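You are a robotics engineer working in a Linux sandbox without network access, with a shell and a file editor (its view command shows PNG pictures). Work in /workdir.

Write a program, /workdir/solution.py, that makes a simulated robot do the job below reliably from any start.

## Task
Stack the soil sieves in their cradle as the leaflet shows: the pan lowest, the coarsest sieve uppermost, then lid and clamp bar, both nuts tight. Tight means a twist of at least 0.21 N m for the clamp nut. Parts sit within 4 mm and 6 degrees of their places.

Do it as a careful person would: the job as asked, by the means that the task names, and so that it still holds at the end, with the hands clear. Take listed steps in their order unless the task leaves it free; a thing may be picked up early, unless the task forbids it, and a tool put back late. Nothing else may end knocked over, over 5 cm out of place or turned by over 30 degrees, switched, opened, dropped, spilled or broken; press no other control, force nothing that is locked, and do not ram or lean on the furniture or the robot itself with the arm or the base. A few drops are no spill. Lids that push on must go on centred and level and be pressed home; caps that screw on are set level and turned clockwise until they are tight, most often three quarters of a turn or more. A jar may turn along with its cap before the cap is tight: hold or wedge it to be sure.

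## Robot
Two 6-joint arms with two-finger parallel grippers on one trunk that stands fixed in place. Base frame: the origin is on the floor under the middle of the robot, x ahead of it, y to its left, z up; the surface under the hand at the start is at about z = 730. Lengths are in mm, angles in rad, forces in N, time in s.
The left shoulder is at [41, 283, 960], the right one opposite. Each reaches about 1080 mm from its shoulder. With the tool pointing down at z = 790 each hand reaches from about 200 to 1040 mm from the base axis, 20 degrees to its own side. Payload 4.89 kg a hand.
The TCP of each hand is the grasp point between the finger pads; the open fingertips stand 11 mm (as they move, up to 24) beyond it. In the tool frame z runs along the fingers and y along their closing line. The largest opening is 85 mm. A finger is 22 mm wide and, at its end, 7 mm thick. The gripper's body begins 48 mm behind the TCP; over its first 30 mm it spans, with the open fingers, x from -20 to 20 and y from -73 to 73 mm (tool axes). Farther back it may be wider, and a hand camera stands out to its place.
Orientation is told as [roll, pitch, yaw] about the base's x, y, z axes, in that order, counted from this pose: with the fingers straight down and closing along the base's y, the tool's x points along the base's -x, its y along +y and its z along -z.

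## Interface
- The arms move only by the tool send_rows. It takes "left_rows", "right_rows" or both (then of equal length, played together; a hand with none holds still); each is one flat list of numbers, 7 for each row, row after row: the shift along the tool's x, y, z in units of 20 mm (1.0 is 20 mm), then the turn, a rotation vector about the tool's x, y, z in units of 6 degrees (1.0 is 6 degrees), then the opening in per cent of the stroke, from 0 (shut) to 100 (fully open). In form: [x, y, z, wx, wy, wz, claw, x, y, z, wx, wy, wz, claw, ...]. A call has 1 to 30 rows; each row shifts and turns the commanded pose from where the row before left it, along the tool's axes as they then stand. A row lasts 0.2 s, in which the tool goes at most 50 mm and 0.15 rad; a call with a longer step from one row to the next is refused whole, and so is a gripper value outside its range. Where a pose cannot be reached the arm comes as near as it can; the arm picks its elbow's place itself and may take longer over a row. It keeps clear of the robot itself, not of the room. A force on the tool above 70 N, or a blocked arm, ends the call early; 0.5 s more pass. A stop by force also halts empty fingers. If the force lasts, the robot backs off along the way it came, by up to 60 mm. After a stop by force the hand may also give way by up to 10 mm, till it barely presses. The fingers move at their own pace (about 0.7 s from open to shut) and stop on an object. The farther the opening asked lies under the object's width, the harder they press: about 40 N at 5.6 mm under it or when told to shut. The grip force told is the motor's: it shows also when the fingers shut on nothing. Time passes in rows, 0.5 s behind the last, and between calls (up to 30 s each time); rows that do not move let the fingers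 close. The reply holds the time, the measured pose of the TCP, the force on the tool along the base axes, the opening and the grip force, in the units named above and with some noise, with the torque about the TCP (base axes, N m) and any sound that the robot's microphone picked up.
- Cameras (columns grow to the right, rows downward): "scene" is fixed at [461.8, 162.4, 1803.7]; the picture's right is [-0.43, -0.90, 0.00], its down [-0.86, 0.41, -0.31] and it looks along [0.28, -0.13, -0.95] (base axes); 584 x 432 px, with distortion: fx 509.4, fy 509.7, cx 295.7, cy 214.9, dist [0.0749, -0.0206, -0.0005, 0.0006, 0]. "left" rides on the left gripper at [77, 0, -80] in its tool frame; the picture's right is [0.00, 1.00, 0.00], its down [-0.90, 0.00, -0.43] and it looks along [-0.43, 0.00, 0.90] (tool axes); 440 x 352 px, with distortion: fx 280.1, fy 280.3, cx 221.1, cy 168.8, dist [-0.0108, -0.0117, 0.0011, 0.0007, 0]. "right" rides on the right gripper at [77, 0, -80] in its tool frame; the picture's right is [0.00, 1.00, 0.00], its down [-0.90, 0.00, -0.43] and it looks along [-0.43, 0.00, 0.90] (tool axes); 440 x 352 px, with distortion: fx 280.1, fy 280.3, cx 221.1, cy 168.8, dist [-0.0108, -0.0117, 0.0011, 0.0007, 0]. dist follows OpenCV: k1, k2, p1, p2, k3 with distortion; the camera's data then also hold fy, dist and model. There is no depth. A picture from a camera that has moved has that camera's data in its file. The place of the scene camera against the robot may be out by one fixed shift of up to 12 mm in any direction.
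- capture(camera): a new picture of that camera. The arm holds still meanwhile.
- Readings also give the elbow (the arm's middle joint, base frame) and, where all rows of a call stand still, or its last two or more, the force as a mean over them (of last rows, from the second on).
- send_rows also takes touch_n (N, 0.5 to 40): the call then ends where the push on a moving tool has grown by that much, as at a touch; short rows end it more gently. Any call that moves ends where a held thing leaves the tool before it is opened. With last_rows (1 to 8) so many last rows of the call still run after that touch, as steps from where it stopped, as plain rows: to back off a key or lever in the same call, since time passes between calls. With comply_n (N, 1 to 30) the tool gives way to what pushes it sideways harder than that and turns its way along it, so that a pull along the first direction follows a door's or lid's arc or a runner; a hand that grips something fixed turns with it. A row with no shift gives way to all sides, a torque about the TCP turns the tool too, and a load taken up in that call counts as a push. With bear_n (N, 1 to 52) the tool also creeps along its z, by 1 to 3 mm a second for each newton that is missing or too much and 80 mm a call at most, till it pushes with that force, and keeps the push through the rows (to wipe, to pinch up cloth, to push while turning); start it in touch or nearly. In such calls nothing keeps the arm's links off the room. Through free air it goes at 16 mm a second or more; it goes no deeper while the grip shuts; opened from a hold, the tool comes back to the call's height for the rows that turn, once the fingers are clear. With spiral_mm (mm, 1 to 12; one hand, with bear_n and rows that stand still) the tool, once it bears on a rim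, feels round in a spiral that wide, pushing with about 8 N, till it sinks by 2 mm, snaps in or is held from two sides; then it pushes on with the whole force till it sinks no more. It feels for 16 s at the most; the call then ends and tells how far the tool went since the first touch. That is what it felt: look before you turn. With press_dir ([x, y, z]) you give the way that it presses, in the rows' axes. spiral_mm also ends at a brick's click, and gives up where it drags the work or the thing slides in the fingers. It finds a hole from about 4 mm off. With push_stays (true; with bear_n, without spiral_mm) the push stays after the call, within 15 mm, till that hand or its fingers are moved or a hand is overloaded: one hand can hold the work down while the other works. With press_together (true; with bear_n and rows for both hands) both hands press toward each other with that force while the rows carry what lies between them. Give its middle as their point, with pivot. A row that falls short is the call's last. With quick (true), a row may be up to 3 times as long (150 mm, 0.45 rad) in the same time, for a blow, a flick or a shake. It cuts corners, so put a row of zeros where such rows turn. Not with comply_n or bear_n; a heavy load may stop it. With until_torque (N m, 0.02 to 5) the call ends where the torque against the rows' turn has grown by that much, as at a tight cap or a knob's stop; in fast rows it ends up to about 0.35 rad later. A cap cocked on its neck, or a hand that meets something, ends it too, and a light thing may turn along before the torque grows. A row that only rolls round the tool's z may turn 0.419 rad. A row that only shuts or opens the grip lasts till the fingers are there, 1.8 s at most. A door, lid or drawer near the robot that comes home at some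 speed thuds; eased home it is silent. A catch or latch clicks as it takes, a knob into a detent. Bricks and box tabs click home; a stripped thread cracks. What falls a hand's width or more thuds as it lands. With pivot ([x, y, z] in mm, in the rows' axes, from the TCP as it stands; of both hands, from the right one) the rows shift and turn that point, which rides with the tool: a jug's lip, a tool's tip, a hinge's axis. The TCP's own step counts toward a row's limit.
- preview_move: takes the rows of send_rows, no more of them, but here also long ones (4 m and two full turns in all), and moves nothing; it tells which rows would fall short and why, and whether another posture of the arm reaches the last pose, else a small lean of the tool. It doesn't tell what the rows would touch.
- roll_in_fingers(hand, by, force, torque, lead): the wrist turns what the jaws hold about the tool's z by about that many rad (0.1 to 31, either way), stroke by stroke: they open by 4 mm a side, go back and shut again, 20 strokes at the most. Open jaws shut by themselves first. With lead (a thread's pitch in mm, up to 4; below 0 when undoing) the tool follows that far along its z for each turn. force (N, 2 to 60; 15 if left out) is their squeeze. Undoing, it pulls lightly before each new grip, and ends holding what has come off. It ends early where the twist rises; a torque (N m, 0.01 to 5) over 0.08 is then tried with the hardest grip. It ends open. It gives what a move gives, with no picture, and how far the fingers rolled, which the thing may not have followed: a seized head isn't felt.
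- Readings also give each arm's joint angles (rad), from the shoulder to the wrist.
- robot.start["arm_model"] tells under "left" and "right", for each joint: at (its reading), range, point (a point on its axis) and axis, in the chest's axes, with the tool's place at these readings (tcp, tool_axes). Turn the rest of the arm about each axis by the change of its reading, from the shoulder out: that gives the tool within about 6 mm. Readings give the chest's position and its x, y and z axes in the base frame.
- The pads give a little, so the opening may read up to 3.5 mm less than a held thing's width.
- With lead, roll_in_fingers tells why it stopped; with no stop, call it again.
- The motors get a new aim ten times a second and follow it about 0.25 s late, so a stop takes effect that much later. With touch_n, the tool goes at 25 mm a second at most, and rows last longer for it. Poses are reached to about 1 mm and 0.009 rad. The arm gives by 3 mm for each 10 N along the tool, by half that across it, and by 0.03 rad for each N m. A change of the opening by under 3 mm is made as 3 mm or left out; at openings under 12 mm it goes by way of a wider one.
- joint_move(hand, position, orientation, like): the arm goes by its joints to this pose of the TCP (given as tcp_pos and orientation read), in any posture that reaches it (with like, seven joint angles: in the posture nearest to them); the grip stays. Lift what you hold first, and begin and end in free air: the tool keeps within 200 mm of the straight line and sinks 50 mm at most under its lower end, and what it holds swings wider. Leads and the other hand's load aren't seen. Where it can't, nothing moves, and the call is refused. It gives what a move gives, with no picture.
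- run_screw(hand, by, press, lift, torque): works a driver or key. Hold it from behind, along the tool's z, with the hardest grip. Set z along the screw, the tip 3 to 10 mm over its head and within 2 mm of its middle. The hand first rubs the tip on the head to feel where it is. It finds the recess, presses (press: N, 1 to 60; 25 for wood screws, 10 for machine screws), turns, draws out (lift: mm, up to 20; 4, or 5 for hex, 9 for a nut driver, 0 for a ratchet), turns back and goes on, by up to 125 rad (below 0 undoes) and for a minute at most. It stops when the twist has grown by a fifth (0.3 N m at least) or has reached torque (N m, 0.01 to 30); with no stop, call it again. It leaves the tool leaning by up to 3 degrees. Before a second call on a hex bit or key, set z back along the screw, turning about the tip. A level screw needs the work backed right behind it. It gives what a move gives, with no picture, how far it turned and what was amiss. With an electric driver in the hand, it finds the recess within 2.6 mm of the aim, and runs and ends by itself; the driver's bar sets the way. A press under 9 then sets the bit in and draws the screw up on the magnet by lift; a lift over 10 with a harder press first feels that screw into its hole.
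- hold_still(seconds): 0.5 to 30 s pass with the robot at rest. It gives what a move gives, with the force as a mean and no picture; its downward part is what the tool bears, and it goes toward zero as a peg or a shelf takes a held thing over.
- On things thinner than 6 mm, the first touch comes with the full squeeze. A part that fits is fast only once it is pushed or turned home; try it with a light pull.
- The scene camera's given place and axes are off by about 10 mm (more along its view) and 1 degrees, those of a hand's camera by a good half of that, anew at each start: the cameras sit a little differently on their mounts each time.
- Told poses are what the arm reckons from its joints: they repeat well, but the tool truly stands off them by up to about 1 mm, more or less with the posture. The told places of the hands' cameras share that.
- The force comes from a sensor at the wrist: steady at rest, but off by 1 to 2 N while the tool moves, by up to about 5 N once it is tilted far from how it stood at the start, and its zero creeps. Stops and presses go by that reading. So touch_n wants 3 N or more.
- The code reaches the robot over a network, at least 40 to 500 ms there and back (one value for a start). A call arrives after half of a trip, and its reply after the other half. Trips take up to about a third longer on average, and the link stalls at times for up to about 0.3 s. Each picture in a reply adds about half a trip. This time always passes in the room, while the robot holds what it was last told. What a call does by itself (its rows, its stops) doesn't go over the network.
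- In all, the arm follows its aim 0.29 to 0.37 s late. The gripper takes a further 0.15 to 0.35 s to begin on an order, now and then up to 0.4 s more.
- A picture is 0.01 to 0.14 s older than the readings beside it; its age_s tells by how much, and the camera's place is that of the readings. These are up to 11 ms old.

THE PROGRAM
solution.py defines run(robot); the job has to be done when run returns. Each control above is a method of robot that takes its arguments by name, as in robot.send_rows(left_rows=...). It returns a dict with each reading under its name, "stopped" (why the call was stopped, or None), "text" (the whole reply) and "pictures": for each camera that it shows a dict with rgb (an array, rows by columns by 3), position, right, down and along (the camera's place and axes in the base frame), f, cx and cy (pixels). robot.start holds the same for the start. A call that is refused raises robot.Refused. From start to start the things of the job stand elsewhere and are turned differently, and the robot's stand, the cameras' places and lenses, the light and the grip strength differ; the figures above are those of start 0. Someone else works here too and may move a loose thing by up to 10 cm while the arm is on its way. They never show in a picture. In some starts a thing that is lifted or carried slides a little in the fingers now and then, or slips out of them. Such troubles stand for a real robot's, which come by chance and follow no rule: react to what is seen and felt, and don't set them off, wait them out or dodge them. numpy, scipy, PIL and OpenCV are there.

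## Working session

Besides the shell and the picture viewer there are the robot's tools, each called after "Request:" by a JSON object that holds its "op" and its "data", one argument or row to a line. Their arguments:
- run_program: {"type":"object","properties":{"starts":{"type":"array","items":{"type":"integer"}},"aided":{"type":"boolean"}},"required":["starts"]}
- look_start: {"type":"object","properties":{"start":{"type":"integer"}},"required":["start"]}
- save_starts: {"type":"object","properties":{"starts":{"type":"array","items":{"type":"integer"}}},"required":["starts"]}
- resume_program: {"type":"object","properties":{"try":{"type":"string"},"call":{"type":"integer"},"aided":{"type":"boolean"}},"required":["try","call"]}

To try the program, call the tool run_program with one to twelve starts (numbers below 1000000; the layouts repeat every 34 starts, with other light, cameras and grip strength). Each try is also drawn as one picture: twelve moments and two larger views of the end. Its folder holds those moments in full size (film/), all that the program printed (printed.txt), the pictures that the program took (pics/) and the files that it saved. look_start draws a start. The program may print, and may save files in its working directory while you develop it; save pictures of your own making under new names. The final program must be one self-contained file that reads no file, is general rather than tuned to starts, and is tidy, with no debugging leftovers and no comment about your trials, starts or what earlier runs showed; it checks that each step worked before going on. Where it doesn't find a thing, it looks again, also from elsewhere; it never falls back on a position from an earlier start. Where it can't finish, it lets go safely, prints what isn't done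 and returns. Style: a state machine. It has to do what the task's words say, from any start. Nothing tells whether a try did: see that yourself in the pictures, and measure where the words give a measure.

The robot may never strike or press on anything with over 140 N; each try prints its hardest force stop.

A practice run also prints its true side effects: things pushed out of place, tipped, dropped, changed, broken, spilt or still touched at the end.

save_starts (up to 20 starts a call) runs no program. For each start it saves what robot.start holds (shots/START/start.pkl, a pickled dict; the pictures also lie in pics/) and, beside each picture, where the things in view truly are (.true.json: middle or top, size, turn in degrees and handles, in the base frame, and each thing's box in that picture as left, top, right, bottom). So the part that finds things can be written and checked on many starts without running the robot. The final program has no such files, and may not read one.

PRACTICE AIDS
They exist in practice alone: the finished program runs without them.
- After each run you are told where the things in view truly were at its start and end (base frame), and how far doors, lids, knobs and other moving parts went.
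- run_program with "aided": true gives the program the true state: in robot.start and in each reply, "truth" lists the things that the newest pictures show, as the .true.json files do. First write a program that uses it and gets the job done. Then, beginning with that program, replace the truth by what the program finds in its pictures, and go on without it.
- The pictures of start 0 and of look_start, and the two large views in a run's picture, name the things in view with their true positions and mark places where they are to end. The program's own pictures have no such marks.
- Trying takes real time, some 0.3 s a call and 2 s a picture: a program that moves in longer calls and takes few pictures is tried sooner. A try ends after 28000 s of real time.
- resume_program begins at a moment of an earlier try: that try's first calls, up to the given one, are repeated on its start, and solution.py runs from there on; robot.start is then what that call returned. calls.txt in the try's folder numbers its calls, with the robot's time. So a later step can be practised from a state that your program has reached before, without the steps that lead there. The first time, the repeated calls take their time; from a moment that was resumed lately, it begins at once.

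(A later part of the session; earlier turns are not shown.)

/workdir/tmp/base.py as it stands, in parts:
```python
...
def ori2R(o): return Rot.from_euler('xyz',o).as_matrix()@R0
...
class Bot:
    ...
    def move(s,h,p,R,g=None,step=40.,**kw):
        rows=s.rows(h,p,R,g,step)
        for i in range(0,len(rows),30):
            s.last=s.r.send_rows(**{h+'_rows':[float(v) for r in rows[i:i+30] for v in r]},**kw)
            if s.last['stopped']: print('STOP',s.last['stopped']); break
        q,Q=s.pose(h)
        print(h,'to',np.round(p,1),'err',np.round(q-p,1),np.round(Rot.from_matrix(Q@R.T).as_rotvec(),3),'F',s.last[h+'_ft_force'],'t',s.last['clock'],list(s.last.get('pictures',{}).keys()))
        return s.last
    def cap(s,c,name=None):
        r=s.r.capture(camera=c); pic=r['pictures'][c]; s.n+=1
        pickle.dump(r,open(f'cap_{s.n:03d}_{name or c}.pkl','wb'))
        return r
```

Request:
{"op": "run_program", "data": {
  "starts": [0],
  "aided": true
}}

```text
start 0: the program ran to its end; ended at 37 s after 39 calls; force stops 0; side effects: none; picture: runs/003_start0/film.png
truly, at the start (base frame, mm): sieve cradle middle [777.0, -43.0, 827.0], turned -81.0 degrees; sieve pan middle [847.0, 352.0, 749.0], turned -67.0 degrees; yellow soil sieve middle [706.0, -238.0, 752.0], turned -76.0 degrees; blue soil sieve middle [814.0, 190.0, 752.0], turned 5.0 degrees; red soil sieve middle [951.0, -406.0, 750.0], turned 134.0 degrees; green soil sieve middle [641.0, 376.0, 750.0], turned -49.0 degrees; orange soil sieve middle [820.0, -228.0, 752.0], turned -93.0 degrees; purple soil sieve middle [684.0, 250.0, 752.0], turned -91.0 degrees; sieve lid middle [725.0, -384.0, 752.0], turned 106.0 degrees; clamp bar middle [931.0, 270.0,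 751.0], turned -94.0 degrees; clamp nut middle [945.0, -238.0, 746.0], turned 154.0 degrees; clamp nut middle [969.0, -324.0, 742.0], turned -122.0 degrees; clamp board middle [805.0, -288.0, 734.0], turned -85.0 degrees; sieve board middle [795.0, 282.0, 737.0], turned -94.0 degrees
truly, at the end (base frame, mm): sieve cradle middle [777.0, -43.0, 827.0], turned -81.0 degrees; sieve pan middle [847.0, 352.0, 749.0], turned -67.0 degrees; yellow soil sieve middle [706.0, -238.0, 752.0], turned -76.0 degrees; blue soil sieve middle [814.0, 190.0, 752.0], turned 5.0 degrees; red soil sieve middle [951.0, -406.0, 750.0], turned 134.0 degrees; green soil sieve middle [641.0, 376.0, 750.0], turned -49.0 degrees; orange soil sieve middle [820.0, -228.0, 752.0], turned -93.0 degrees; purple soil sieve middle [684.0, 250.0, 752.0], turned -91.0 degrees; sieve lid middle [725.0, -384.0, 752.0], turned 106.0 degrees; clamp bar middle [931.0, 270.0, 751.0], turned -94.0 degrees; clamp nut middle [945.0, -238.0, 746.0], turned 154.0 degrees; clamp nut middle [969.0, -324.0, 742.0], turned -122.0 degrees; sieve board middle [795.0, 282.0, 737.0], turned -94.0 degrees; clamp board middle [805.0, -288.0, 734.0], turned -85.0 degrees; leaflet middle [1084.0, -21.0, 863.0], turned -90.0 degrees
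0], [-0.0001, 1.0, 0.0], [0.0, 0.0, 1.0]]
dict_keys(['stopped', 'text', 'clock', 'left_tcp_pos', 'left_orientation', 'left_ft_force', 'left_moment', 'left_grip_width', 'left_grasp_force', 'left_joint angles', 'left_elbow', 'right_tcp_pos', 'right_orientation', 'right_ft_force', 'right_moment', 'right_grip_width', 'right_grasp_force', 'right_joint angles', 'right_elbow', "left joints allow a turn about the tool's z of", 'chest position', 'chest axes', 'truth', 'pictures'])
right to [ 780  -60 1050] err [-0.3 -0.4  0.4] [ 0.002  0.003 -0.003] F [-0.8, -1.2, -0.2] t 3.7 []
taken dict_keys(['stopped', 'text', 'taken', 'truth', 'pictures'])
right to [ 900 -120 1030] err [0.7 0.1 0.2] [-0.002 -0.     0.006] F [-0.8, -1.0, 0.3] t 5.3 []
right to [ 900   40 1030] err [-0.7  0.4 -0.2] [-0.     0.    -0.003] F [-0.3, -1.1, -0.5] t 6.9 []
right to [740 -43 980] err [ 0.3 -0.4  0.2] [-0.002 -0.01   0.002] F [-0.2, 0.0, -0.5] t 8.8 []
right to [640 -43 900] err [ 0.  -0.1  1. ] [0.003 0.007 0.   ] F [-0.3, -0.8, 0.0] t 10.6 []
right to [ 640 -238  900] err [-0.6  0.1  0.1] [ 0.002 -0.002  0.002] F [-0.4, -0.1, -0.4] t 12.4 []
right to [ 706 -238  820] err [ 0.1 -0.3 -1.1] [-0.002  0.007 -0.007] F [0.1, -0.3, 0.2] t 13.7 []
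right to [ 640 -238  800] err [-0.6 -0.5  0.8] [-0.002 -0.005  0.002] F [-0.2, -1.2, 0.3] t 15.7 []
right to [ 680 -384  810] err [ 0.8 -0.1 -0.5] [0.002 0.002 0.003] F [-0.7, -0.9, 0.1] t 17.4 []
right to [ 725 -384  820] err [-0.1  0.2  0.3] [ 0.    -0.002  0.002] F [-0.1, 0.1, -0.3] t 19.4 []
right to [ 945 -238  820] err [ 0.6 -0.1 -1.3] [-0.002  0.002 -0.005] F [-0.4, -0.5, 0.0] t 21.8 []
right to [ 945 -238  785] err [ 0.6 -0.1  0.7] [-0.002  0.002  0.004] F [0.2, -0.1, 0.3] t 22.8 []
right to [ 945 -300  820] err [-1.  -0.5 -0.8] [ 0.005 -0.002 -0.005] F [0.2, -0.3, -0.5] t 24.0 []
right to [ 955 -324  785] err [0.3 0.1 0.1] [-0.002 -0.002  0.003] F [-0.6, -0.7, -0.1] t 25.3 []
right to [ 945 -390  850] err [ 0.  -0.5  0.6] [-0.001 -0.002  0.004] F [0.1, -0.3, -0.3] t 26.7 []
left to [847 352 820] err [-0.2 -1.3  0.3] [-0.002  0.003  0.002] F [-0.9, 0.4, 0.5] t 29.6 []
left to [931 270 820] err [-0.4 -0.1  0.4] [ 0.004 -0.004 -0.005] F [0.1, 0.1, 0.1] t 31.0 []
left to [890 270 810] err [ 0.2  0.5 -0.4] [-0.001  0.003  0.002] F [0.0, -0.2, -0.8] t 32.8 []
left to [684 250 820] err [ 0.1  0.3 -0.9] [-0.002 -0.007  0.001] F [-0.2, -0.8, 0.1] t 34.8 []
left to [641 376 820] err [ 0.3 -0.1  0.4] [-0.002  0.003  0.   ] F [0.0, -0.2, 0.8] t 36.6 []
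```

```bash
cd /workdir && ls -R runs | head -80; head -c 3000 runs/003_start0/printed.txt; cat runs/003_start0/calls.txt | head -20
```

```text
runs:
003_start0

runs/003_start0:
calls.txt
cap_001_right.pkl
cap_002_right.pkl
cap_003_right.pkl
cap_004_right.pkl
cap_005_right.pkl
cap_006_right.pkl
cap_007_right.pkl
cap_008_right.pkl
cap_009_right.pkl
cap_010_right.pkl
cap_011_right.pkl
cap_012_right.pkl
cap_013_left.pkl
cap_014_left.pkl
cap_015_left.pkl
cap_016_left.pkl
cap_017_left.pkl
cap_018_scene.pkl
film
film.png
pics
printed.txt
solution.py

runs/003_start0/film:
00_0s.png
01_5s.png
02_5s.png
03_11s.png
04_16s.png
05_22s.png
06_22s.png
07_30s.png
08_35s.png
09_37s.png
10_37s.png
11_37s.png

runs/003_start0/pics:
000_left.json
000_left.png
000_right.json
000_right.png
000_scene.json
000_scene.png
003_right.json
003_right.png
006_right.json
006_right.png
008_right.json
008_right.png
010_right.json
010_right.png
013_right.json
013_right.png
016_right.json
016_right.png
019_right.json
019_right.png
021_right.json
021_right.png
023_right.json
023_right.png
027_right.json
027_right.png
030_right.json
030_right.png
032_right.json
032_right.png
035_left.json
035_left.png
037_left.json
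037_left.png
039_left.json
039_left.png
dict_keys(['stopped', 'text', 'clock', 'left_tcp_pos', 'left_orientation', 'left_ft_force', 'left_moment', 'left_grip_width', 'left_grasp_force', 'left_joint angles', 'left_elbow', 'right_tcp_pos', 'right_orientation', 'right_ft_force', 'right_moment', 'right_grip_width', 'right_grasp_force', 'right_joint angles', 'right_elbow', 'chest position', 'chest axes', 'truth', 'pictures', 'arm_model'])
[{'name': 'sieve cradle', 'centre': [777.0, -43.0, 827.0], 'size': [170.0, 110.0, 195.0], 'yaw': -81.0, 'tilt': 0, 'foot_top_z': [730.0, 925.0]}, {'name': 'sieve pan', 'centre': [847.0, 352.0, 749.0], 'size': [80.0, 80.0, 22.0], 'yaw': -67.0, 'tilt': 0, 'foot_top_z': [738.0, 760.0]}, {'name': 'yellow soil sieve', 'centre': [706.0, -238.0, 752.0], 'size': [80.0, 80.0, 28.0], 'yaw': -76.0, 'tilt': 0, 'foot_top_z': [738.0, 766.0]}, {'name': 'blue soil sieve', 'centre': [814.0, 190.0, 752.0], 'size': [80.0, 80.0, 28.0], 'yaw': 5.0, 'tilt': 0, 'foot_top_z': [738.0, 766.0]}, {'name': 'red soil sieve', 'centre': [951.0, -406.0, 750.0], 'size': [80.0, 80.0, 28.0], 'yaw': 134.0, 'tilt': 10, 'foot_top_z': [726.0, 774.0]}, {'name': 'green soil sieve', 'centre': [641.0, 376.0, 750.0], 'size': [80.0, 80.0, 28.0], 'yaw': -49.0, 'tilt': 11, 'foot_top_z': [726.0, 775.0]}, {'name': 'orange soil sieve', 'centre': [820.0, -228.0, 752.0], 'size': [80.0, 80.0, 28.0], 'yaw': -93.0, 'tilt': 0, 'foot_top_z': [738.0, 766.0]}, {'name': 'purple soil sieve', 'centre': [684.0, 250.0, 752.0], 'size': [80.0, 80.0, 28.0], 'yaw': -91.0, 'tilt': 0, 'foot_top_z': [738.0, 766.0]}, {'name': 'sieve lid', 'centre': [725.0, -384.0, 752.0], 'size': [80.0, 80.0, 29.0], 'yaw': 106.0, 'tilt': 0, 'foot_top_z': [738.0, 767.0]}, {'name': 'clamp bar', 'centre': [931.0, 270.0, 751.0], 'size':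 [164.0, 34.0, 12.0], 'yaw': -94.0, 'tilt': 0, 'foot_top_z': [745.0, 757.0]}, {'name': 'clamp nut', 'centre': [945.0, -238.0, 746.0], 'size': [30.0, 30.0, 16.0], 'yaw': 154.0, 'tilt': 0, 'foot_top_z': [738.0, 754.0]}, {'name': 'clamp nut', 'centre': [969.0, -324.0, 742.0], 'size': [30.0, 30.0, 16.0], 'yaw': -122.0, 'tilt': 37, 'foot_top_z': [723.0, 760.0]}, {'name': 'clamp board', 'centre': [805.0, -288.0, 734.0], 'size': [240.0, 300.0, 8.0], 'yaw': -85.0, 'tilt': 0, 'foot_top_z': [730.0, 738.0]}, {'name': 'sieve board', 'centre': [795.0, 282.0, 737.0], 'size': [240.0, 300.0, 15.0], 'yaw': -94.0, 'tilt': 0, 'foot_top_z': [730.0, 745.0]}]
left to [ 560  350 1050] err [-0.3 -0.1  0. ] [-0.003 -0.     0.002] F [0.3, -0.5, 0.5] t 1.5 []
clock: 1.5
left_tcp_pos: [559.7, 349.9, 1050.0]
left_orientation: [-0.003, 0.0, 0.002]
left_ft_force: [0.3, -0.5, 0.5]
left_moment: [0.04, 0.01, -0.02]
left_grip_width: 85.0
left_grasp_force: 0.0
left_joint angles: [-0.131, 0.014, 0.0, 1.796, 1.808, 1.567, -0.129]
left_elbow: [67.0, 414.1, 1385.0]
right_tcp_pos: [612.7, -247.2, 1068.6]
right_orientation: [0.0, 0.0, 0.0]
right_ft_force: [0.1, 0.2, 0.0]
right_moment: [-0.02, 0.01, 0.0]
right_grip_width: 85.0
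right_grasp_force: 0.1
right_joi1 1.5 s send_rows
2 3.7 s send_rows
3 3.7 s capture
4 5.3 s send_rows
5 5.3 s capture
6 6.9 s send_rows
7 7.0 s capture
8 8.8 s send_rows
9 8.8 s capture
10 10.6 s send_rows
11 10.6 s capture
12 12.4 s send_rows
13 13.7 s send_rows
14 13.8 s capture
15 15.7 s send_rows
16 15.8 s capture
17 17.4 s send_rows
18 17.4 s capture
19 19.4 s send_rows
20 19.5 s capture
```

```bash
cd /workdir && cat > tmp/caps.py <<'E'
import sys,glob,pickle,cv2,numpy as np
# caps.py out cols scale rot files...
out,cols,sc,rot=sys.argv[1],int(sys.argv[2]),float(sys.argv[3]),int(sys.argv[4])
ims=[]
for f in sys.argv[5:]:
    r=pickle.load(open(f,'rb'))
    p=list(r['pictures'].values())[0] if 'pictures' in r else r
    i=np.ascontiguousarray(p['rgb'][:,:,::-1])
    if rot: i=cv2.rotate(i,cv2.ROTATE_180)
    i=cv2.resize(i,None,fx=sc,fy=sc,interpolation=cv2.INTER_CUBIC)
    cv2.putText(i,f.split('/')[-1][:-4],(4,14),0,0.5,(0,255,255),1)
    ims.append(i)
h=max(i.shape[0] for i in ims); w=max(i.shape[1] for i in ims)
rows=(len(ims)+cols-1)//cols
M=np.zeros((rows*h,cols*w,3),np.uint8)
for k,i in enumerate(ims): M[k//cols*h:k//cols*h+i.shape[0],k%cols*w:k%cols*w+i.shape[1]]=i
cv2.imwrite(out,M)
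E
R=runs/003_start0
python3 tmp/caps.py tmp/a.png 2 2 1 $R/cap_00[2345]*.pkl
python3 tmp/caps.py tmp/b.png 3 1.5 1 $R/cap_00[6789]*.pkl $R/cap_01[01]*.pkl
python3 tmp/caps.py tmp/c.png 3 1.5 1 $R/cap_01[234567]*.pkl
```

```text
(no output)
```

View /workdir/tmp/a.png

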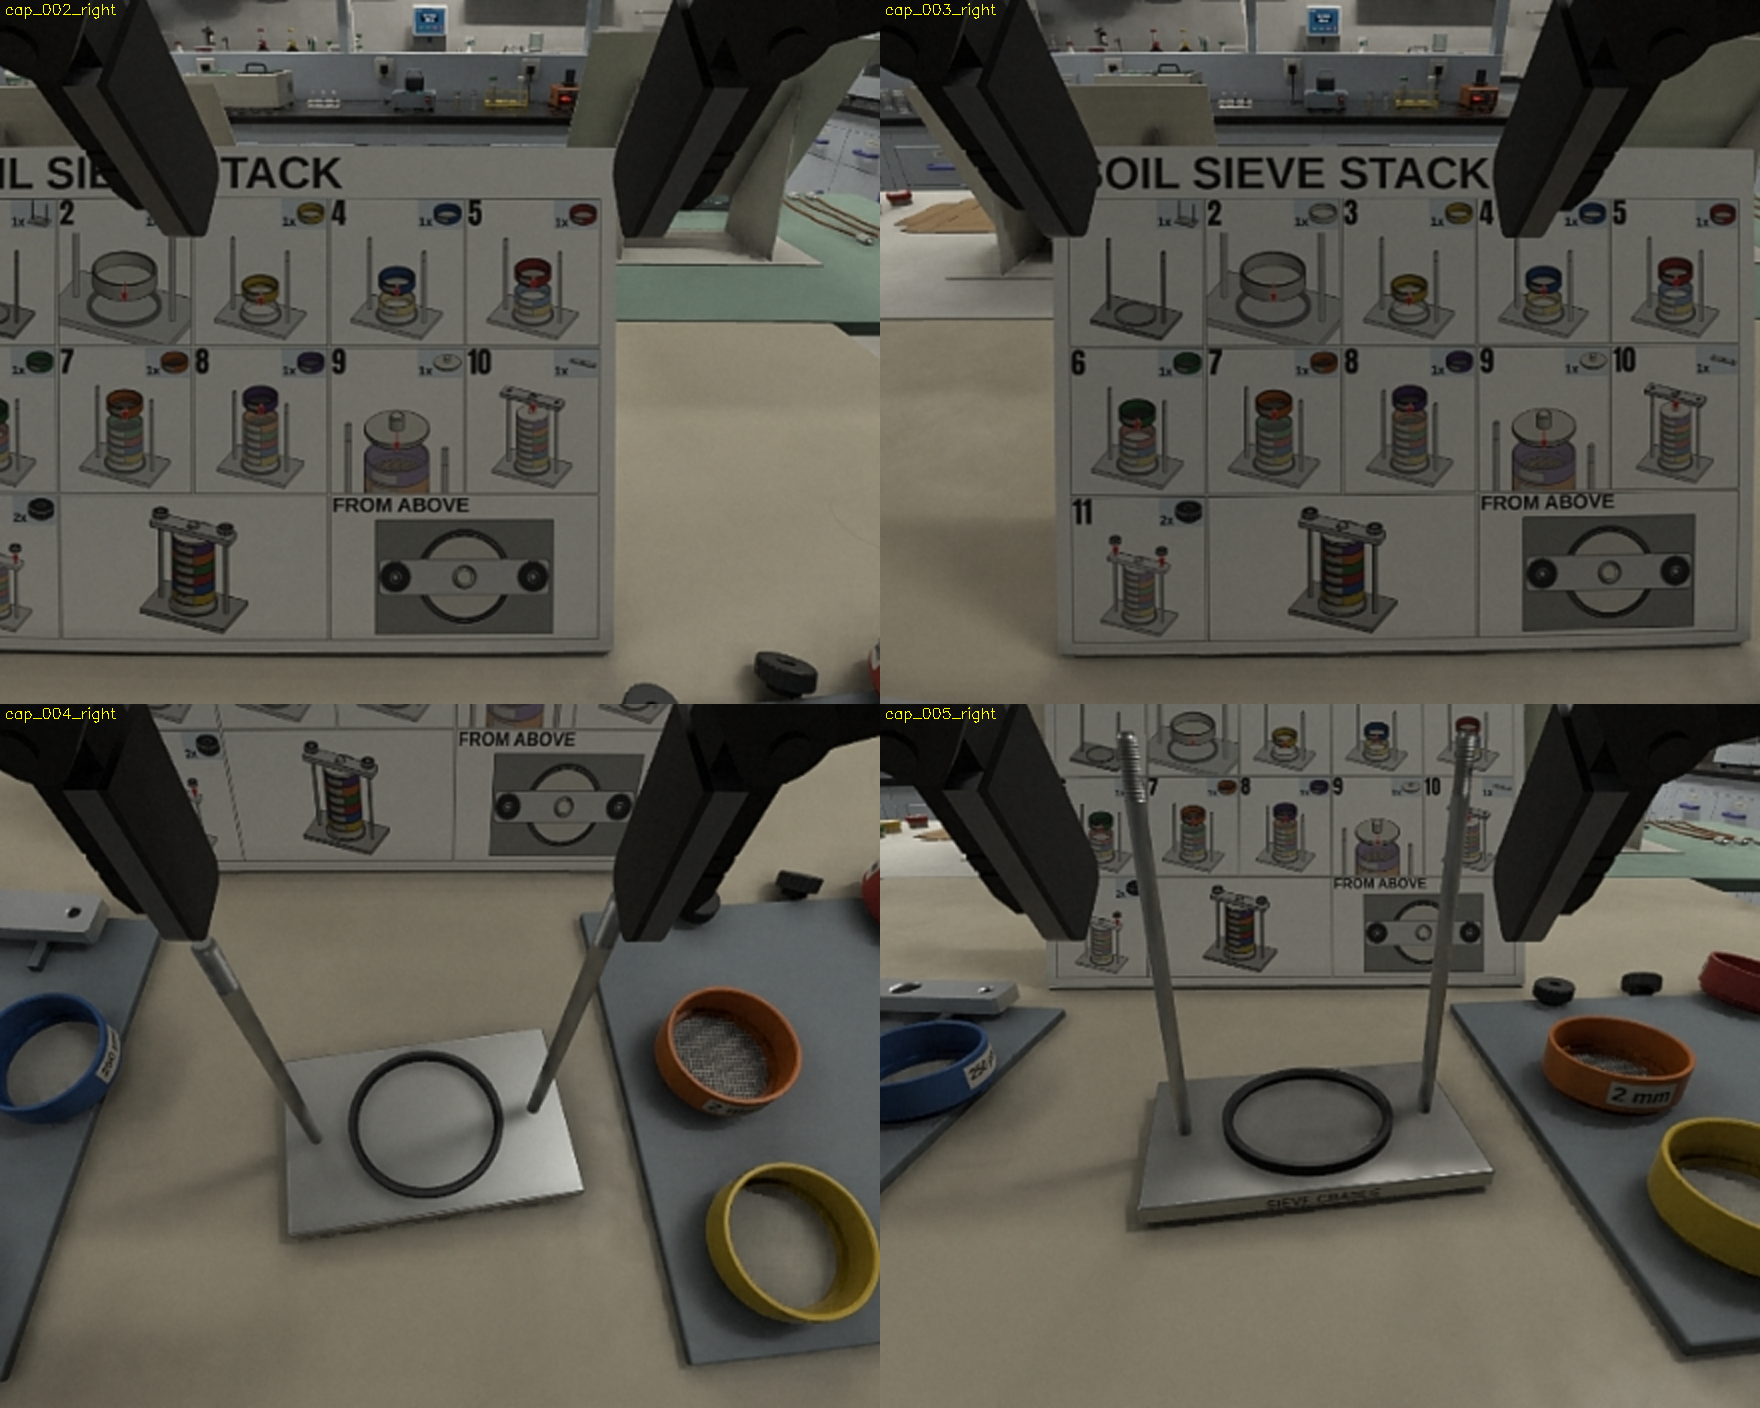

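View /workdir/tmp/b.png

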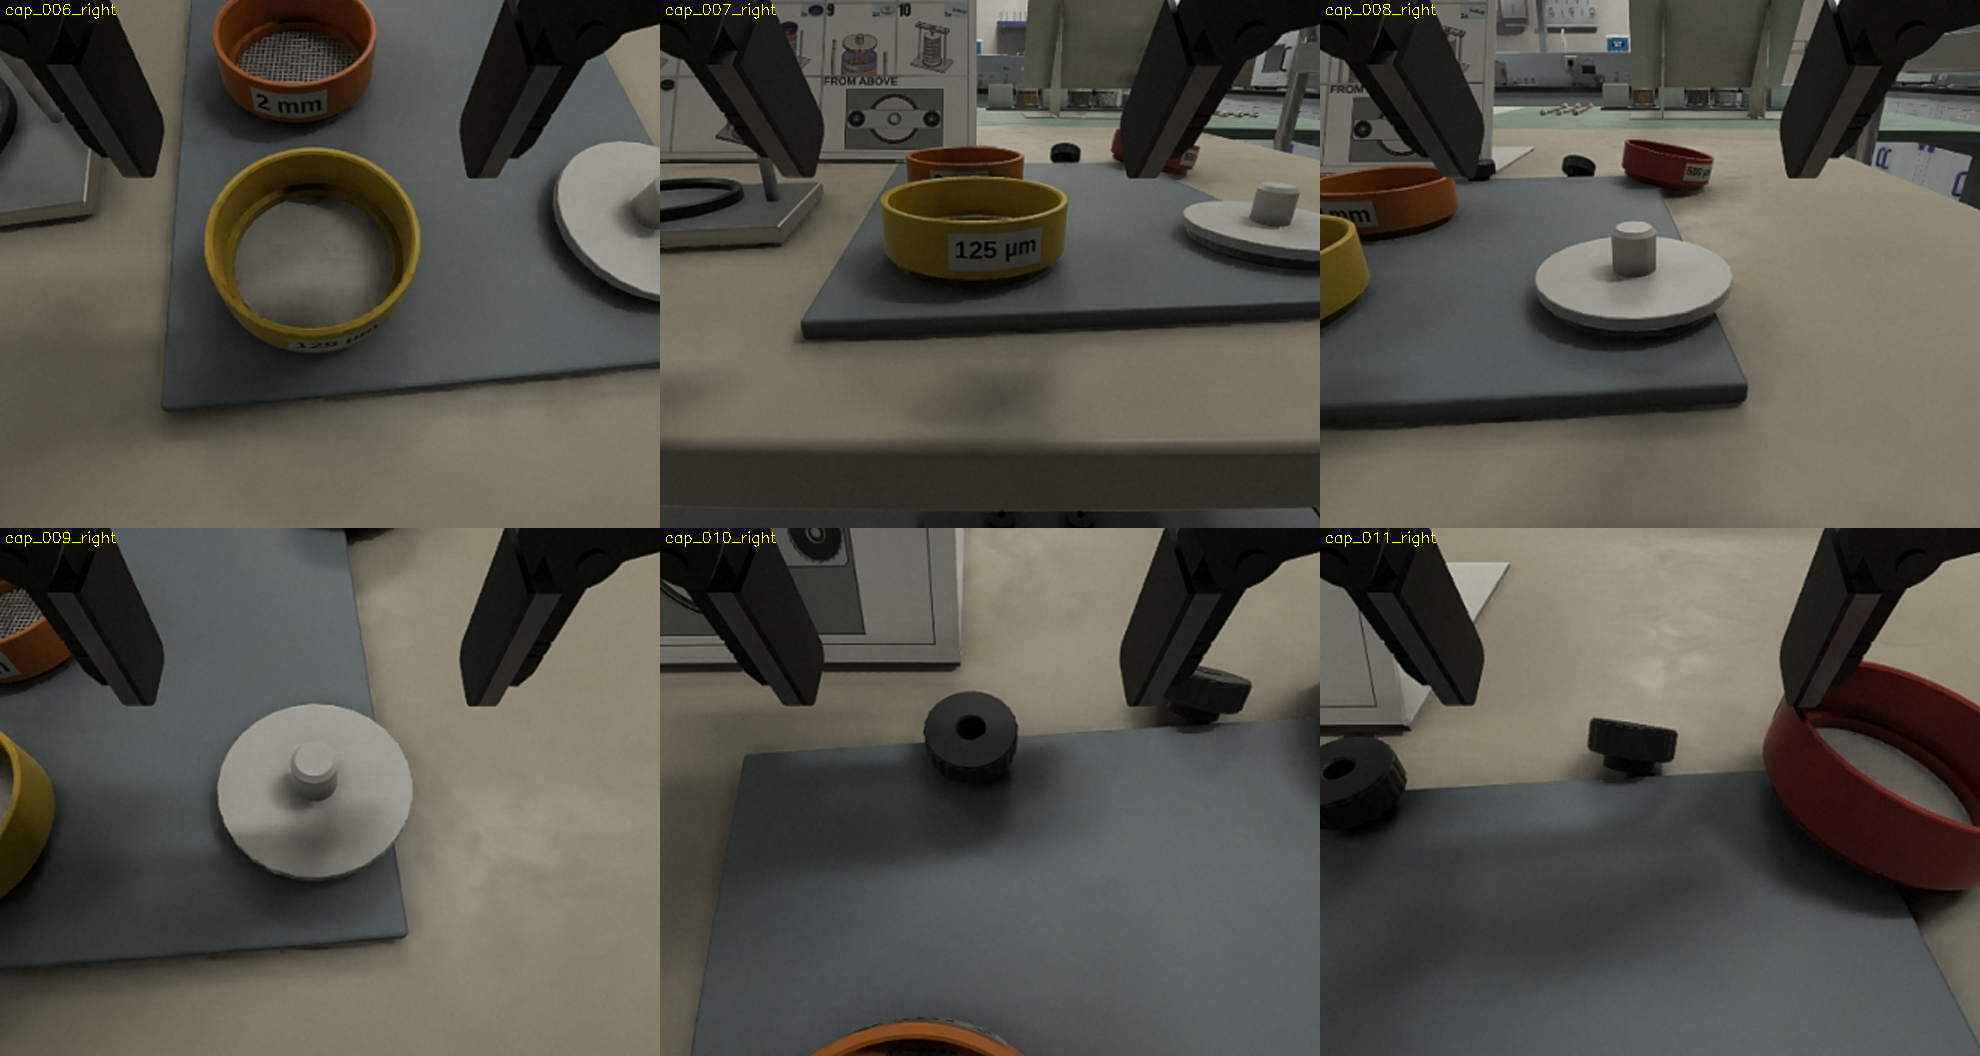

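View /workdir/tmp/c.png

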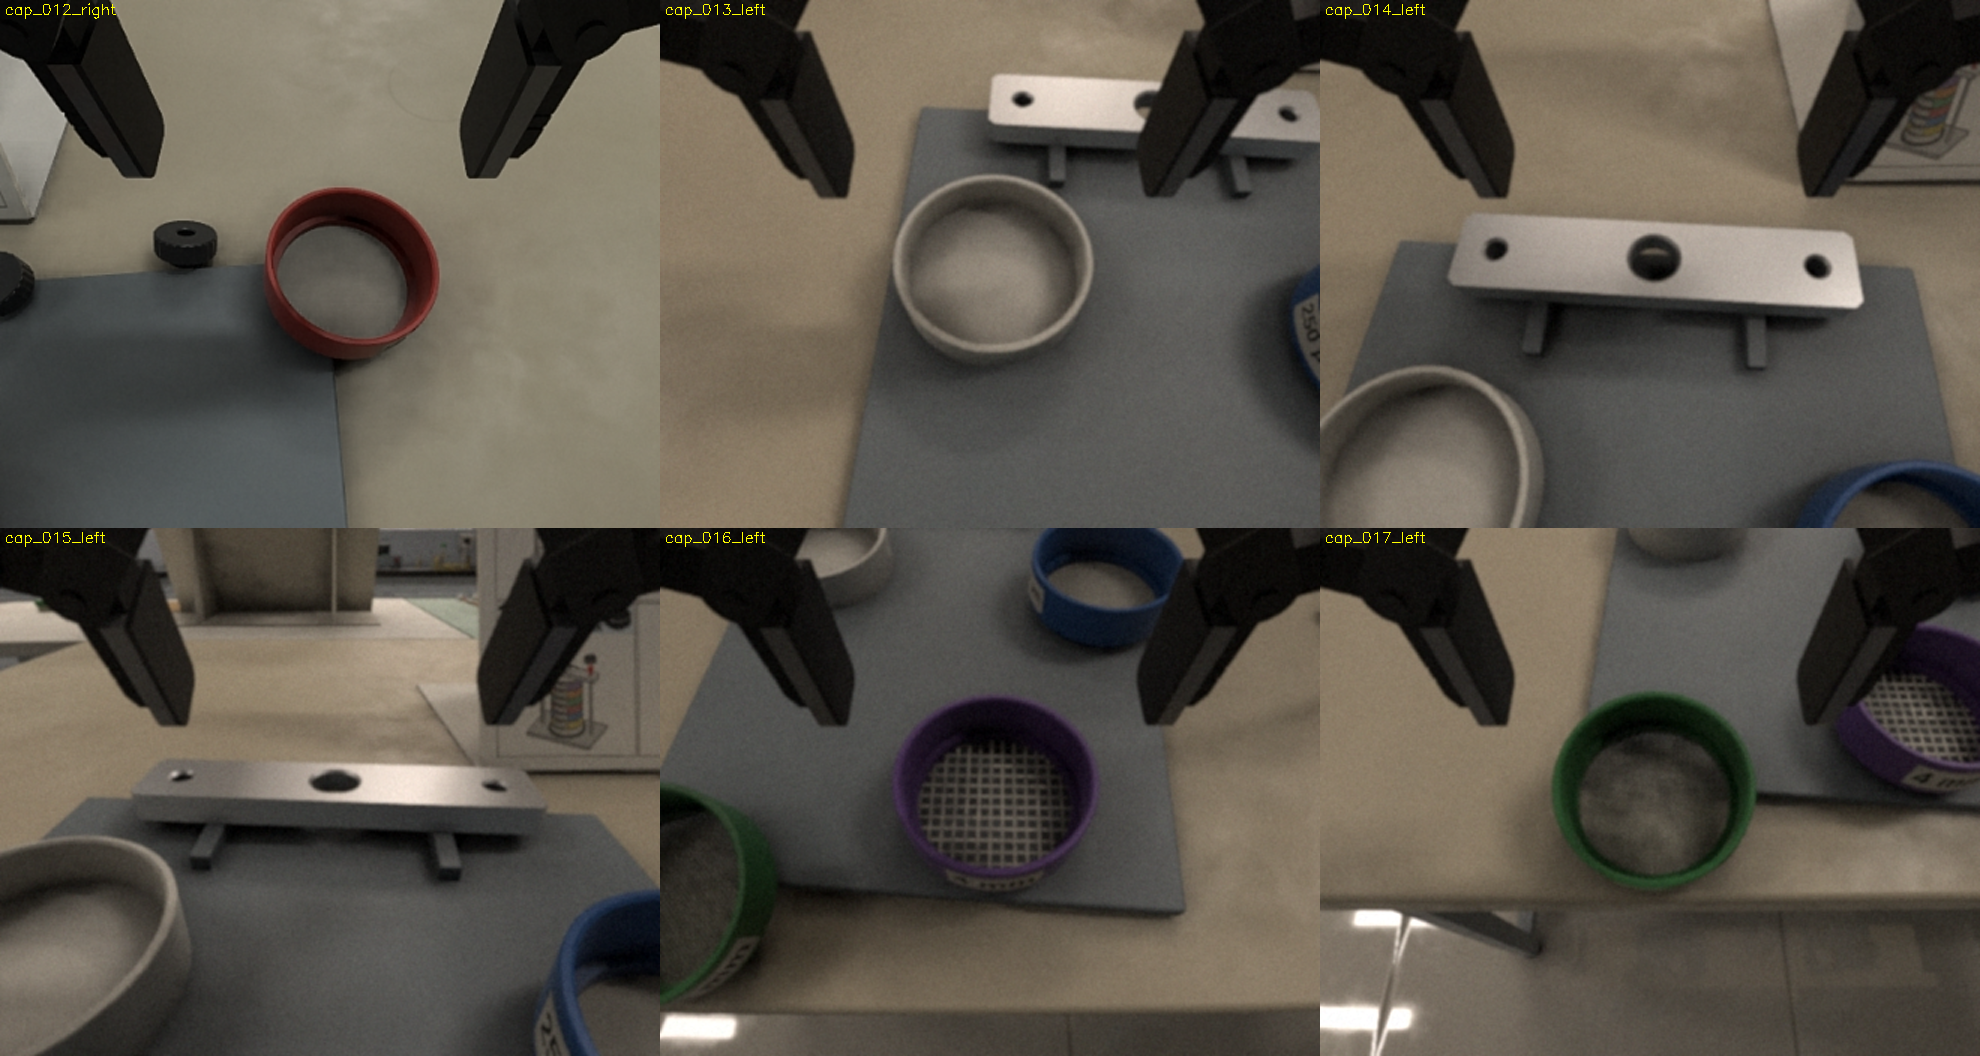

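View /workdir/runs/003_start0/film.png

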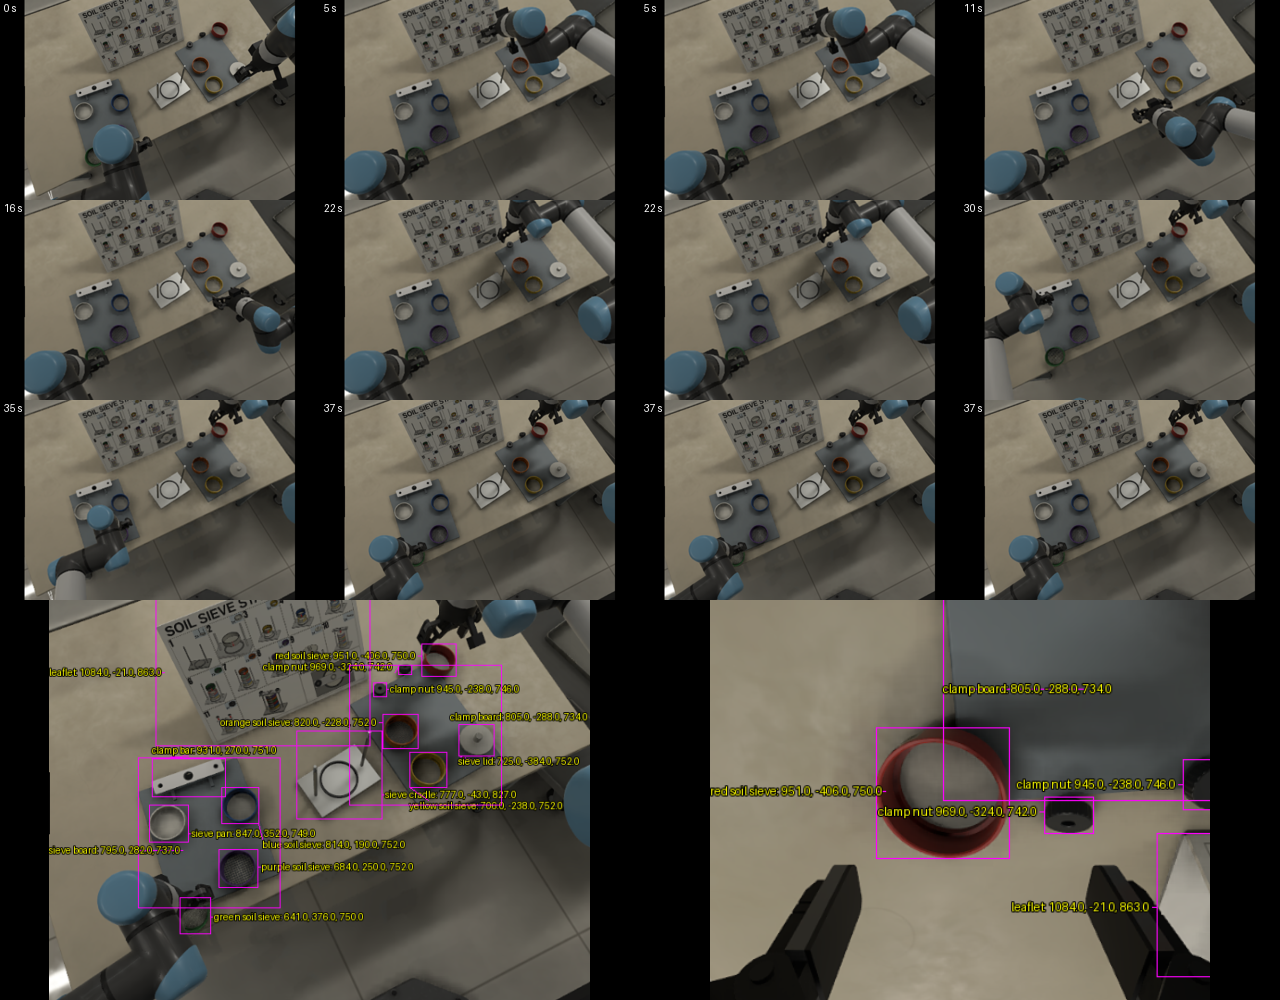

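```bash
cd /workdir && cat tmp/base.py > solution.py; cat >> solution.py <<'E'
def run(robot):
    b=Bot(robot)
    # right looks at left gripper
    b.move('left',[560,150,1000],ori2R([0,0,0]))
    Rl=ori2R([0,0,1.5708])
    Rr=Rot.from_euler('z',1.5708).as_matrix()@ori2R([0,-1.12,0])
    b.move('right',[560,-120,1130],Rr)
    b.cap('right','g0')
    for k,y in enumerate([0.785,1.5708,-0.785,-1.5708]):
        b.move('left',[560,150,1000],ori2R([0,0,y]))
        b.cap('right','g%d'%(k+1))
    for g in [60,35,0]:
        b.move('left',[560,150,1000],ori2R([0,0,-1.5708]),g=g)
        b.last=robot.hold_still(seconds=1.0); print(b.last['left_grip_width'])
        b.cap('right','gg%d'%g)
    b.move('left',[560,350,1050],ori2R([0,0,0]),g=100)
    b.move('right',[700,-100,1050],ori2R([0,0,0]))
    # repeatability
    for i in range(6):
        b.move('right',[777,-43,1000],ori2R([0,0,0]))
    for i in range(4):
        b.last=robot.send_rows(right_rows=[0,0,0,0,0,0,100]); print(b.last['right_tcp_pos'],b.last['right_orientation'])
    for i in range(8):
        b.last=robot.send_rows(right_rows=[0,0.015,0,0,0,0,100]); print(b.last['right_tcp_pos'],b.last['right_orientation'])
    for i in range(8):
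        b.last=robot.send_rows(right_rows=[0,0,0.1,0,0,0,100]); print(b.last['right_tcp_pos'],b.last['right_orientation'])
    for i in range(3):
        b.last=robot.hold_still(seconds=0.5); print(b.last['right_tcp_pos'],b.last['right_orientation'],b.last['right_ft_force'])
    for y in [0,0.8,1.6,2.4,-0.8,-1.6,-2.4]:
        if y==-0.8: b.move('right',[777,-43,980],ori2R([0,0,0.8]))
        b.move('right',[777,-43,980],ori2R([0,0,y]))
        b.cap('right','cr')
    b.move('right',[777,-43,980],ori2R([0,0,0]))
    b.move('right',[700,-43,980],ori2R([0,-0.3,0]));b.cap('right','cr')
    b.move('right',[860,-43,980],ori2R([0,0.45,0]));b.cap('right','cr')
    b.move('right',[777,-140,980],ori2R([0.4,0,0]));b.cap('right','cr')
    b.move('right',[777,60,980],ori2R([-0.4,0,0]));b.cap('right','cr')
    b.move('right',[740,-43,990],ori2R([0,0,0]))
    b.move('right',[640,-43,990],ori2R([0,0,0]))
    b.move('right',[690,-43,830],ori2R([0,-0.3,0]));b.cap('right','cr')
    b.move('right',[700,-43,950],ori2R([0,-0.9,0]));b.cap('right','post')
    b.move('right',[690,-43,970],ori2R([0,0,0]))
    b.move('right',[706,-238,970],ori2R([0,0,0]))
    for y in [0,1.2,-1.2]:
        b.move('right',[706,-238,810],ori2R([0,0,y]));b.cap('right','yellow')
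    b.move('right',[706,-238,810],ori2R([0,0,0]))
    b.move('right',[730,-238,800],ori2R([0,0.4,0]));b.cap('right','yellow')
    b.move('right',[700,-238,810],ori2R([0,-0.4,0]));b.cap('right','yellow')
    b.move('right',[660,-238,785],ori2R([0,-1.05,0]));b.cap('right','yellow')
E
```

```text
(no output)
```

Request:
{"op": "run_program", "data": {
  "starts": [0],
  "aided": true
}}

```text
start 0: the program ran to its end; ended at 120 s after 96 calls; force stops 0; side effects: none; picture: runs/004_start0/film.png
truly, at the start (base frame, mm): sieve cradle middle [777.0, -43.0, 827.0], turned -81.0 degrees; sieve pan middle [847.0, 352.0, 749.0], turned -67.0 degrees; yellow soil sieve middle [706.0, -238.0, 752.0], turned -76.0 degrees; blue soil sieve middle [814.0, 190.0, 752.0], turned 5.0 degrees; red soil sieve middle [951.0, -406.0, 750.0], turned 134.0 degrees; green soil sieve middle [641.0, 376.0, 750.0], turned -49.0 degrees; orange soil sieve middle [820.0, -228.0, 752.0], turned -93.0 degrees; purple soil sieve middle [684.0, 250.0, 752.0], turned -91.0 degrees; sieve lid middle [725.0, -384.0, 752.0], turned 106.0 degrees; clamp bar middle [931.0, 270.0, 751.0], turned -94.0 degrees; clamp nut middle [945.0, -238.0, 746.0], turned 154.0 degrees; clamp nut middle [969.0, -324.0, 742.0], turned -122.0 degrees; clamp board middle [805.0, -288.0, 734.0], turned -85.0 degrees; sieve board middle [795.0, 282.0, 737.0], turned -94.0 degrees
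truly, at the end (base frame, mm): sieve cradle middle [777.0, -43.0, 827.0], turned -81.0 degrees; sieve pan middle [847.0, 352.0, 749.0], turned -67.0 degrees; yellow soil sieve middle [706.0, -238.0, 752.0], turned -76.0 degrees; blue soil sieve middle [814.0, 190.0, 752.0], turned 5.0 degrees; red soil sieve middle [951.0, -406.0, 750.0], turned 134.0 degrees; green soil sieve middle [641.0, 376.0, 750.0], turned -49.0 degrees; orange soil sieve middle [820.0, -228.0, 752.0], turned -93.0 degrees; purple soil sieve middle [684.0, 250.0, 752.0], turned -91.0 degrees; sieve lid middle [725.0, -384.0, 752.0], turned 106.0 degrees; clamp bar middle [931.0, 270.0, 751.0], turned -94.0 degrees; clamp nut middle [945.0, -238.0, 746.0], turned 154.0 degrees; clamp nut middle [969.0, -324.0, 742.0], turned -122.0 degrees; clamp board middle [805.0, -288.0, 734.0], turned -85.0 degrees; sieve board middle [795.0, 282.0, 737.0], turned -94.0 degrees
, -0.3]
right to [777 -43 980] err [0.  0.  0.3] [-0.005 -0.005  0.005] F [-0.2, 0.0, -0.1] t 61.7 []
right to [777 -43 980] err [0.  0.2 0.2] [0. 0. 0.] F [-0.1, -0.1, -0.1] t 63.9 []
right to [777 -43 980] err [ 0.  -0.5  0.5] [ 0.002  0.    -0.005] F [0.1, -0.1, -0.3] t 66.2 []
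right to [777 -43 980] err [ 0.5  0.1 -0.6] [0.001 0.001 0.002] F [-0.1, 0.0, -0.4] t 68.4 []
right to [777 -43 980] err [ 0.4  0.1 -0.8] [-0.001  0.001 -0.001] F [-0.3, -0.5, -0.5] t 71.8 []
right to [777 -43 980] err [0.1 0.3 0.6] [-0.001  0.004 -0.001] F [0.0, 0.0, -0.5] t 75.1 []
right to [777 -43 980] err [0.  0.1 0.3] [-0.    -0.002  0.005] F [-0.5, -0.4, 0.0] t 77.4 []
right to [777 -43 980] err [0.  0.1 0.3] [-0.001 -0.001 -0.005] F [-0.6, -0.3, -0.4] t 79.6 []
right to [777 -43 980] err [-0.2  0.5  0.3] [ 0.005 -0.    -0.002] F [-0.1, -0.3, -0.2] t 84.2 []
right to [700 -43 980] err [-0.1 -1.2 -0.5] [-0.003 -0.     0.006] F [-0.1, -0.5, 0.0] t 85.5 []
right to [860 -43 980] err [-54.4  -0.6  -0.7] [-0.    -0.256 -0.002] F [0.3, 0.1, 0.2] t 87.6 []
right to [ 777 -140  980] err [0.2 0.4 0. ] [0.005 0.002 0.004] F [0.0, 1.0, -1.5] t 89.4 []
right to [777  60 980] err [ -1. -30.  -2.] [ 0.114 -0.007 -0.002] F [-0.2, -1.2, 0.5] t 91.7 []
right to [740 -43 990] err [-0.3 -0.1  1. ] [0.003 0.    0.001] F [0.0, 0.3, -0.1] t 93.2 []
right to [640 -43 990] err [ 0.8 -0.1 -0.5] [-0.004  0.     0.   ] F [0.0, -0.5, 0.1] t 94.6 []
right to [690 -43 830] err [-0.7  0.2  1.5] [ 0.004 -0.    -0.001] F [-0.7, -0.4, 0.4] t 96.3 []
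right to [700 -43 950] err [ 0.   0.6 -0.9] [-0.001  0.001  0.   ] F [-0.3, -1.0, 0.0] t 98.1 []
right to [690 -43 970] err [ 0.1 -0.3 -0.7] [ 0.    -0.002  0.   ] F [0.0, 0.1, -0.3] t 100.3 []
right to [ 706 -238  970] err [ 0.4 -0.4  0.6] [ 0.004 -0.002  0.   ] F [0.3, 0.2, 0.2] t 102.1 []
right to [ 706 -238  810] err [-0.2 -0.4 -0.3] [-0.005  0.004  0.   ] F [0.2, -0.2, -0.1] t 103.9 []
right to [ 706 -238  810] err [-0.6  0.  -0.3] [ 0.    -0.004  0.003] F [0.1, -0.3, -0.2] t 106.7 []
right to [ 706 -238  810] err [-0.6 -0.2  0. ] [-0.001  0.002 -0.002] F [0.0, 0.0, -0.2] t 111.4 []
right to [ 706 -238  810] err [-0.2 -0.2 -0.1] [0. 0. 0.] F [-0.2, 0.0, 0.0] t 114.2 []
right to [ 730 -238  800] err [ 0.5 -0.3 -0.4] [ 0.    -0.004  0.   ] F [0.2, 0.2, 0.2] t 115.7 []
right to [ 700 -238  810] err [0.2 0.  0.3] [0.    0.002 0.   ] F [-0.6, -0.6, 0.2] t 118.0 []
right to [ 660 -238  785] err [-0.2  0.6  0.2] [0.003 0.008 0.001] F [-0.5, -1.6, 0.3] t 120.0 []
```

```bash
cd /workdir && R=runs/004_start0; sed -n 1,48p $R/printed.txt; python3 tmp/caps.py tmp/a.png 4 1.1 1 $R/cap_00[1-8]*.pkl; python3 tmp/caps.py tmp/b.png 2 2 1 $R/cap_02[017]*.pkl $R/cap_025*.pkl; ls $R
```

```text
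left to [ 560  150 1000] err [-0.1 -0.7  0.3] [0.002 0.002 0.002] F [-0.1, 0.4, 0.0] t 1.3 []
right to [ 560 -120 1130] err [-0.1  0.3  0.7] [0.004 0.001 0.   ] F [0.7, 1.6, -2.1] t 5.0 []
left to [ 560  150 1000] err [ 0.1 -0.3 -0.5] [-0.001 -0.006 -0.003] F [0.0, 0.0, 0.3] t 7.3 []
left to [ 560  150 1000] err [-0.4 -0.2  0. ] [0.004 0.002 0.005] F [0.4, -0.1, 0.0] t 9.5 []
left to [ 560  150 1000] err [-0.6 -0.4  0. ] [-0.005 -0.001 -0.007] F [-0.1, 0.4, 0.1] t 14.1 []
left to [ 560  150 1000] err [ 0.5  0.1 -0.1] [0.    0.    0.006] F [-0.4, 0.1, 0.4] t 16.1 []
left to [ 560  150 1000] err [ 0.6  0.2 -0.1] [ 0.     0.    -0.001] F [-0.6, 0.0, 0.1] t 17.8 []
51.1
left to [ 560  150 1000] err [-0.9 -0.4  0. ] [ 0.     0.    -0.001] F [-0.2, 0.1, 0.2] t 21.1 []
30.4
left to [ 560  150 1000] err [0.4 0.  0. ] [ 0.     0.    -0.001] F [-0.3, 0.1, 0.0] t 24.3 []
0.0
left to [ 560  350 1050] err [-0.2  0.6 -0.2] [ 0.001 -0.003  0.002] F [-0.1, -0.8, 0.2] t 29.3 []
right to [ 700 -100 1050] err [-0.3  0.1 -0.7] [-0.003 -0.007  0.004] F [-0.5, -0.2, -0.2] t 33.1 []
right to [ 777  -43 1000] err [-0.1  0.1 -0.2] [-0.002  0.004  0.005] F [-0.3, 0.1, -0.2] t 34.4 []
right to [ 777  -43 1000] err [ 0.7 -0.6 -0.1] [-0.002  0.002 -0.003] F [-0.3, 0.2, -0.1] t 35.3 []
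right to [ 777  -43 1000] err [-0.3 -0.2  0. ] [ 0.007 -0.002 -0.004] F [-0.2, 0.1, -0.3] t 36.3 []
right to [ 777  -43 1000] err [0.2 0.9 0.1] [-0.002  0.002 -0.003] F [-0.1, -0.5, -0.4] t 37.2 []
right to [ 777  -43 1000] err [-0.5 -0.1  0.1] [-0.002  0.001  0.005] F [-0.2, -0.2, -0.2] t 38.2 []
right to [ 777  -43 1000] err [ 0.3 -0.3  0. ] [ 0.007 -0.002 -0.003] F [0.0, 0.1, -0.2] t 39.1 []
[777.4, -43.4, 1000.1] [0.007, -0.002, -0.003]
[777.4, -43.4, 1000.1] [0.007, -0.002, -0.003]
[777.4, -43.4, 1000.1] [0.007, -0.002, -0.003]
[777.4, -43.4, 1000.1] [0.007, -0.002, -0.003]
[777.4, -43.4, 1000.1] [0.007, -0.002, -0.003]
[777.1, -42.4, 1000.1] [0.007, -0.002, -0.003]
[777.2, -42.6, 1000.2] [0.007, -0.002, -0.003]
[777.2, -42.6, 1000.2] [0.007, -0.002, -0.003]
[777.6, -41.7, 1000.1] [0.007, -0.002, -0.003]
[777.7, -41.7, 1000.1] [0.007, -0.002, -0.003]
[777.7, -41.7, 1000.1] [0.007, -0.002, -0.003]
[776.7, -41.1, 1000.0] [0.007, -0.002, -0.003]
[777.0, -40.8, 998.4] [0.007, -0.002, -0.003]
[776.9, -40.7, 996.2] [0.007, -0.002, -0.003]
[777.0, -40.5, 994.1] [0.007, -0.002, -0.003]
[777.1, -40.6, 992.2] [0.007, -0.002, -0.003]
[777.1, -40.6, 990.2] [0.007, -0.002, -0.003]
[777.1, -40.7, 988.0] [0.007, -0.002, -0.003]
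[776.9, -40.7, 986.6] [0.007, -0.002, -0.003]
[777.0, -40.5, 984.1] [0.007, -0.002, -0.003]
[777.0, -40.5, 984.3] [0.007, -0.002, -0.003] [-0.1, -0.3, -0.1]
[777.0, -40.5, 984.2] [0.007, -0.002, -0.003] [-0.1, -0.4, 0.0]
[777.0, -40.5, 984.2] [0.007, -0.002, -0.003] [-0.1, -0.3, -0.3]
right to [777 -43 980] err [0.  0.  0.3] [-0.005 -0.005  0.005] F [-0.2, 0.0, -0.1] t 61.7 []
right to [777 -43 980] err [0.  0.2 0.2] [0. 0. 0.] F [-0.1, -0.1, -0.1] t 63.9 []
right to [777 -43 980] err [ 0.  -0.5  0.5] [ 0.002  0.    -0.005] F [0.1, -0.1, -0.3] t 66.2 []
right to [777 -43 980] err [ 0.5  0.1 -0.6] [0.001 0.001 0.002] F [-0.1, 0.0, -0.4] t 68.4 []
right to [777 -43 980] err [ 0.4  0.1 -0.8] [-0.001  0.001 -0.001] F [-0.3, -0.5, -0.5] t 71.8 []
calls.txt
cap_001_g0.pkl
cap_002_g1.pkl
cap_003_g2.pkl
cap_004_g3.pkl
cap_005_g4.pkl
cap_006_gg60.pkl
cap_007_gg35.pkl
cap_008_gg0.pkl
cap_009_cr.pkl
cap_010_cr.pkl
cap_011_cr.pkl
cap_012_cr.pkl
cap_013_cr.pkl
cap_014_cr.pkl
cap_015_cr.pkl
cap_016_cr.pkl
cap_017_cr.pkl
cap_018_cr.pkl
cap_019_cr.pkl
cap_020_cr.pkl
cap_021_post.pkl
cap_022_yellow.pkl
cap_023_yellow.pkl
cap_024_yellow.pkl
cap_025_yellow.pkl
cap_026_yellow.pkl
cap_027_yellow.pkl
film
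film.png
pics
printed.txt
solution.py
```

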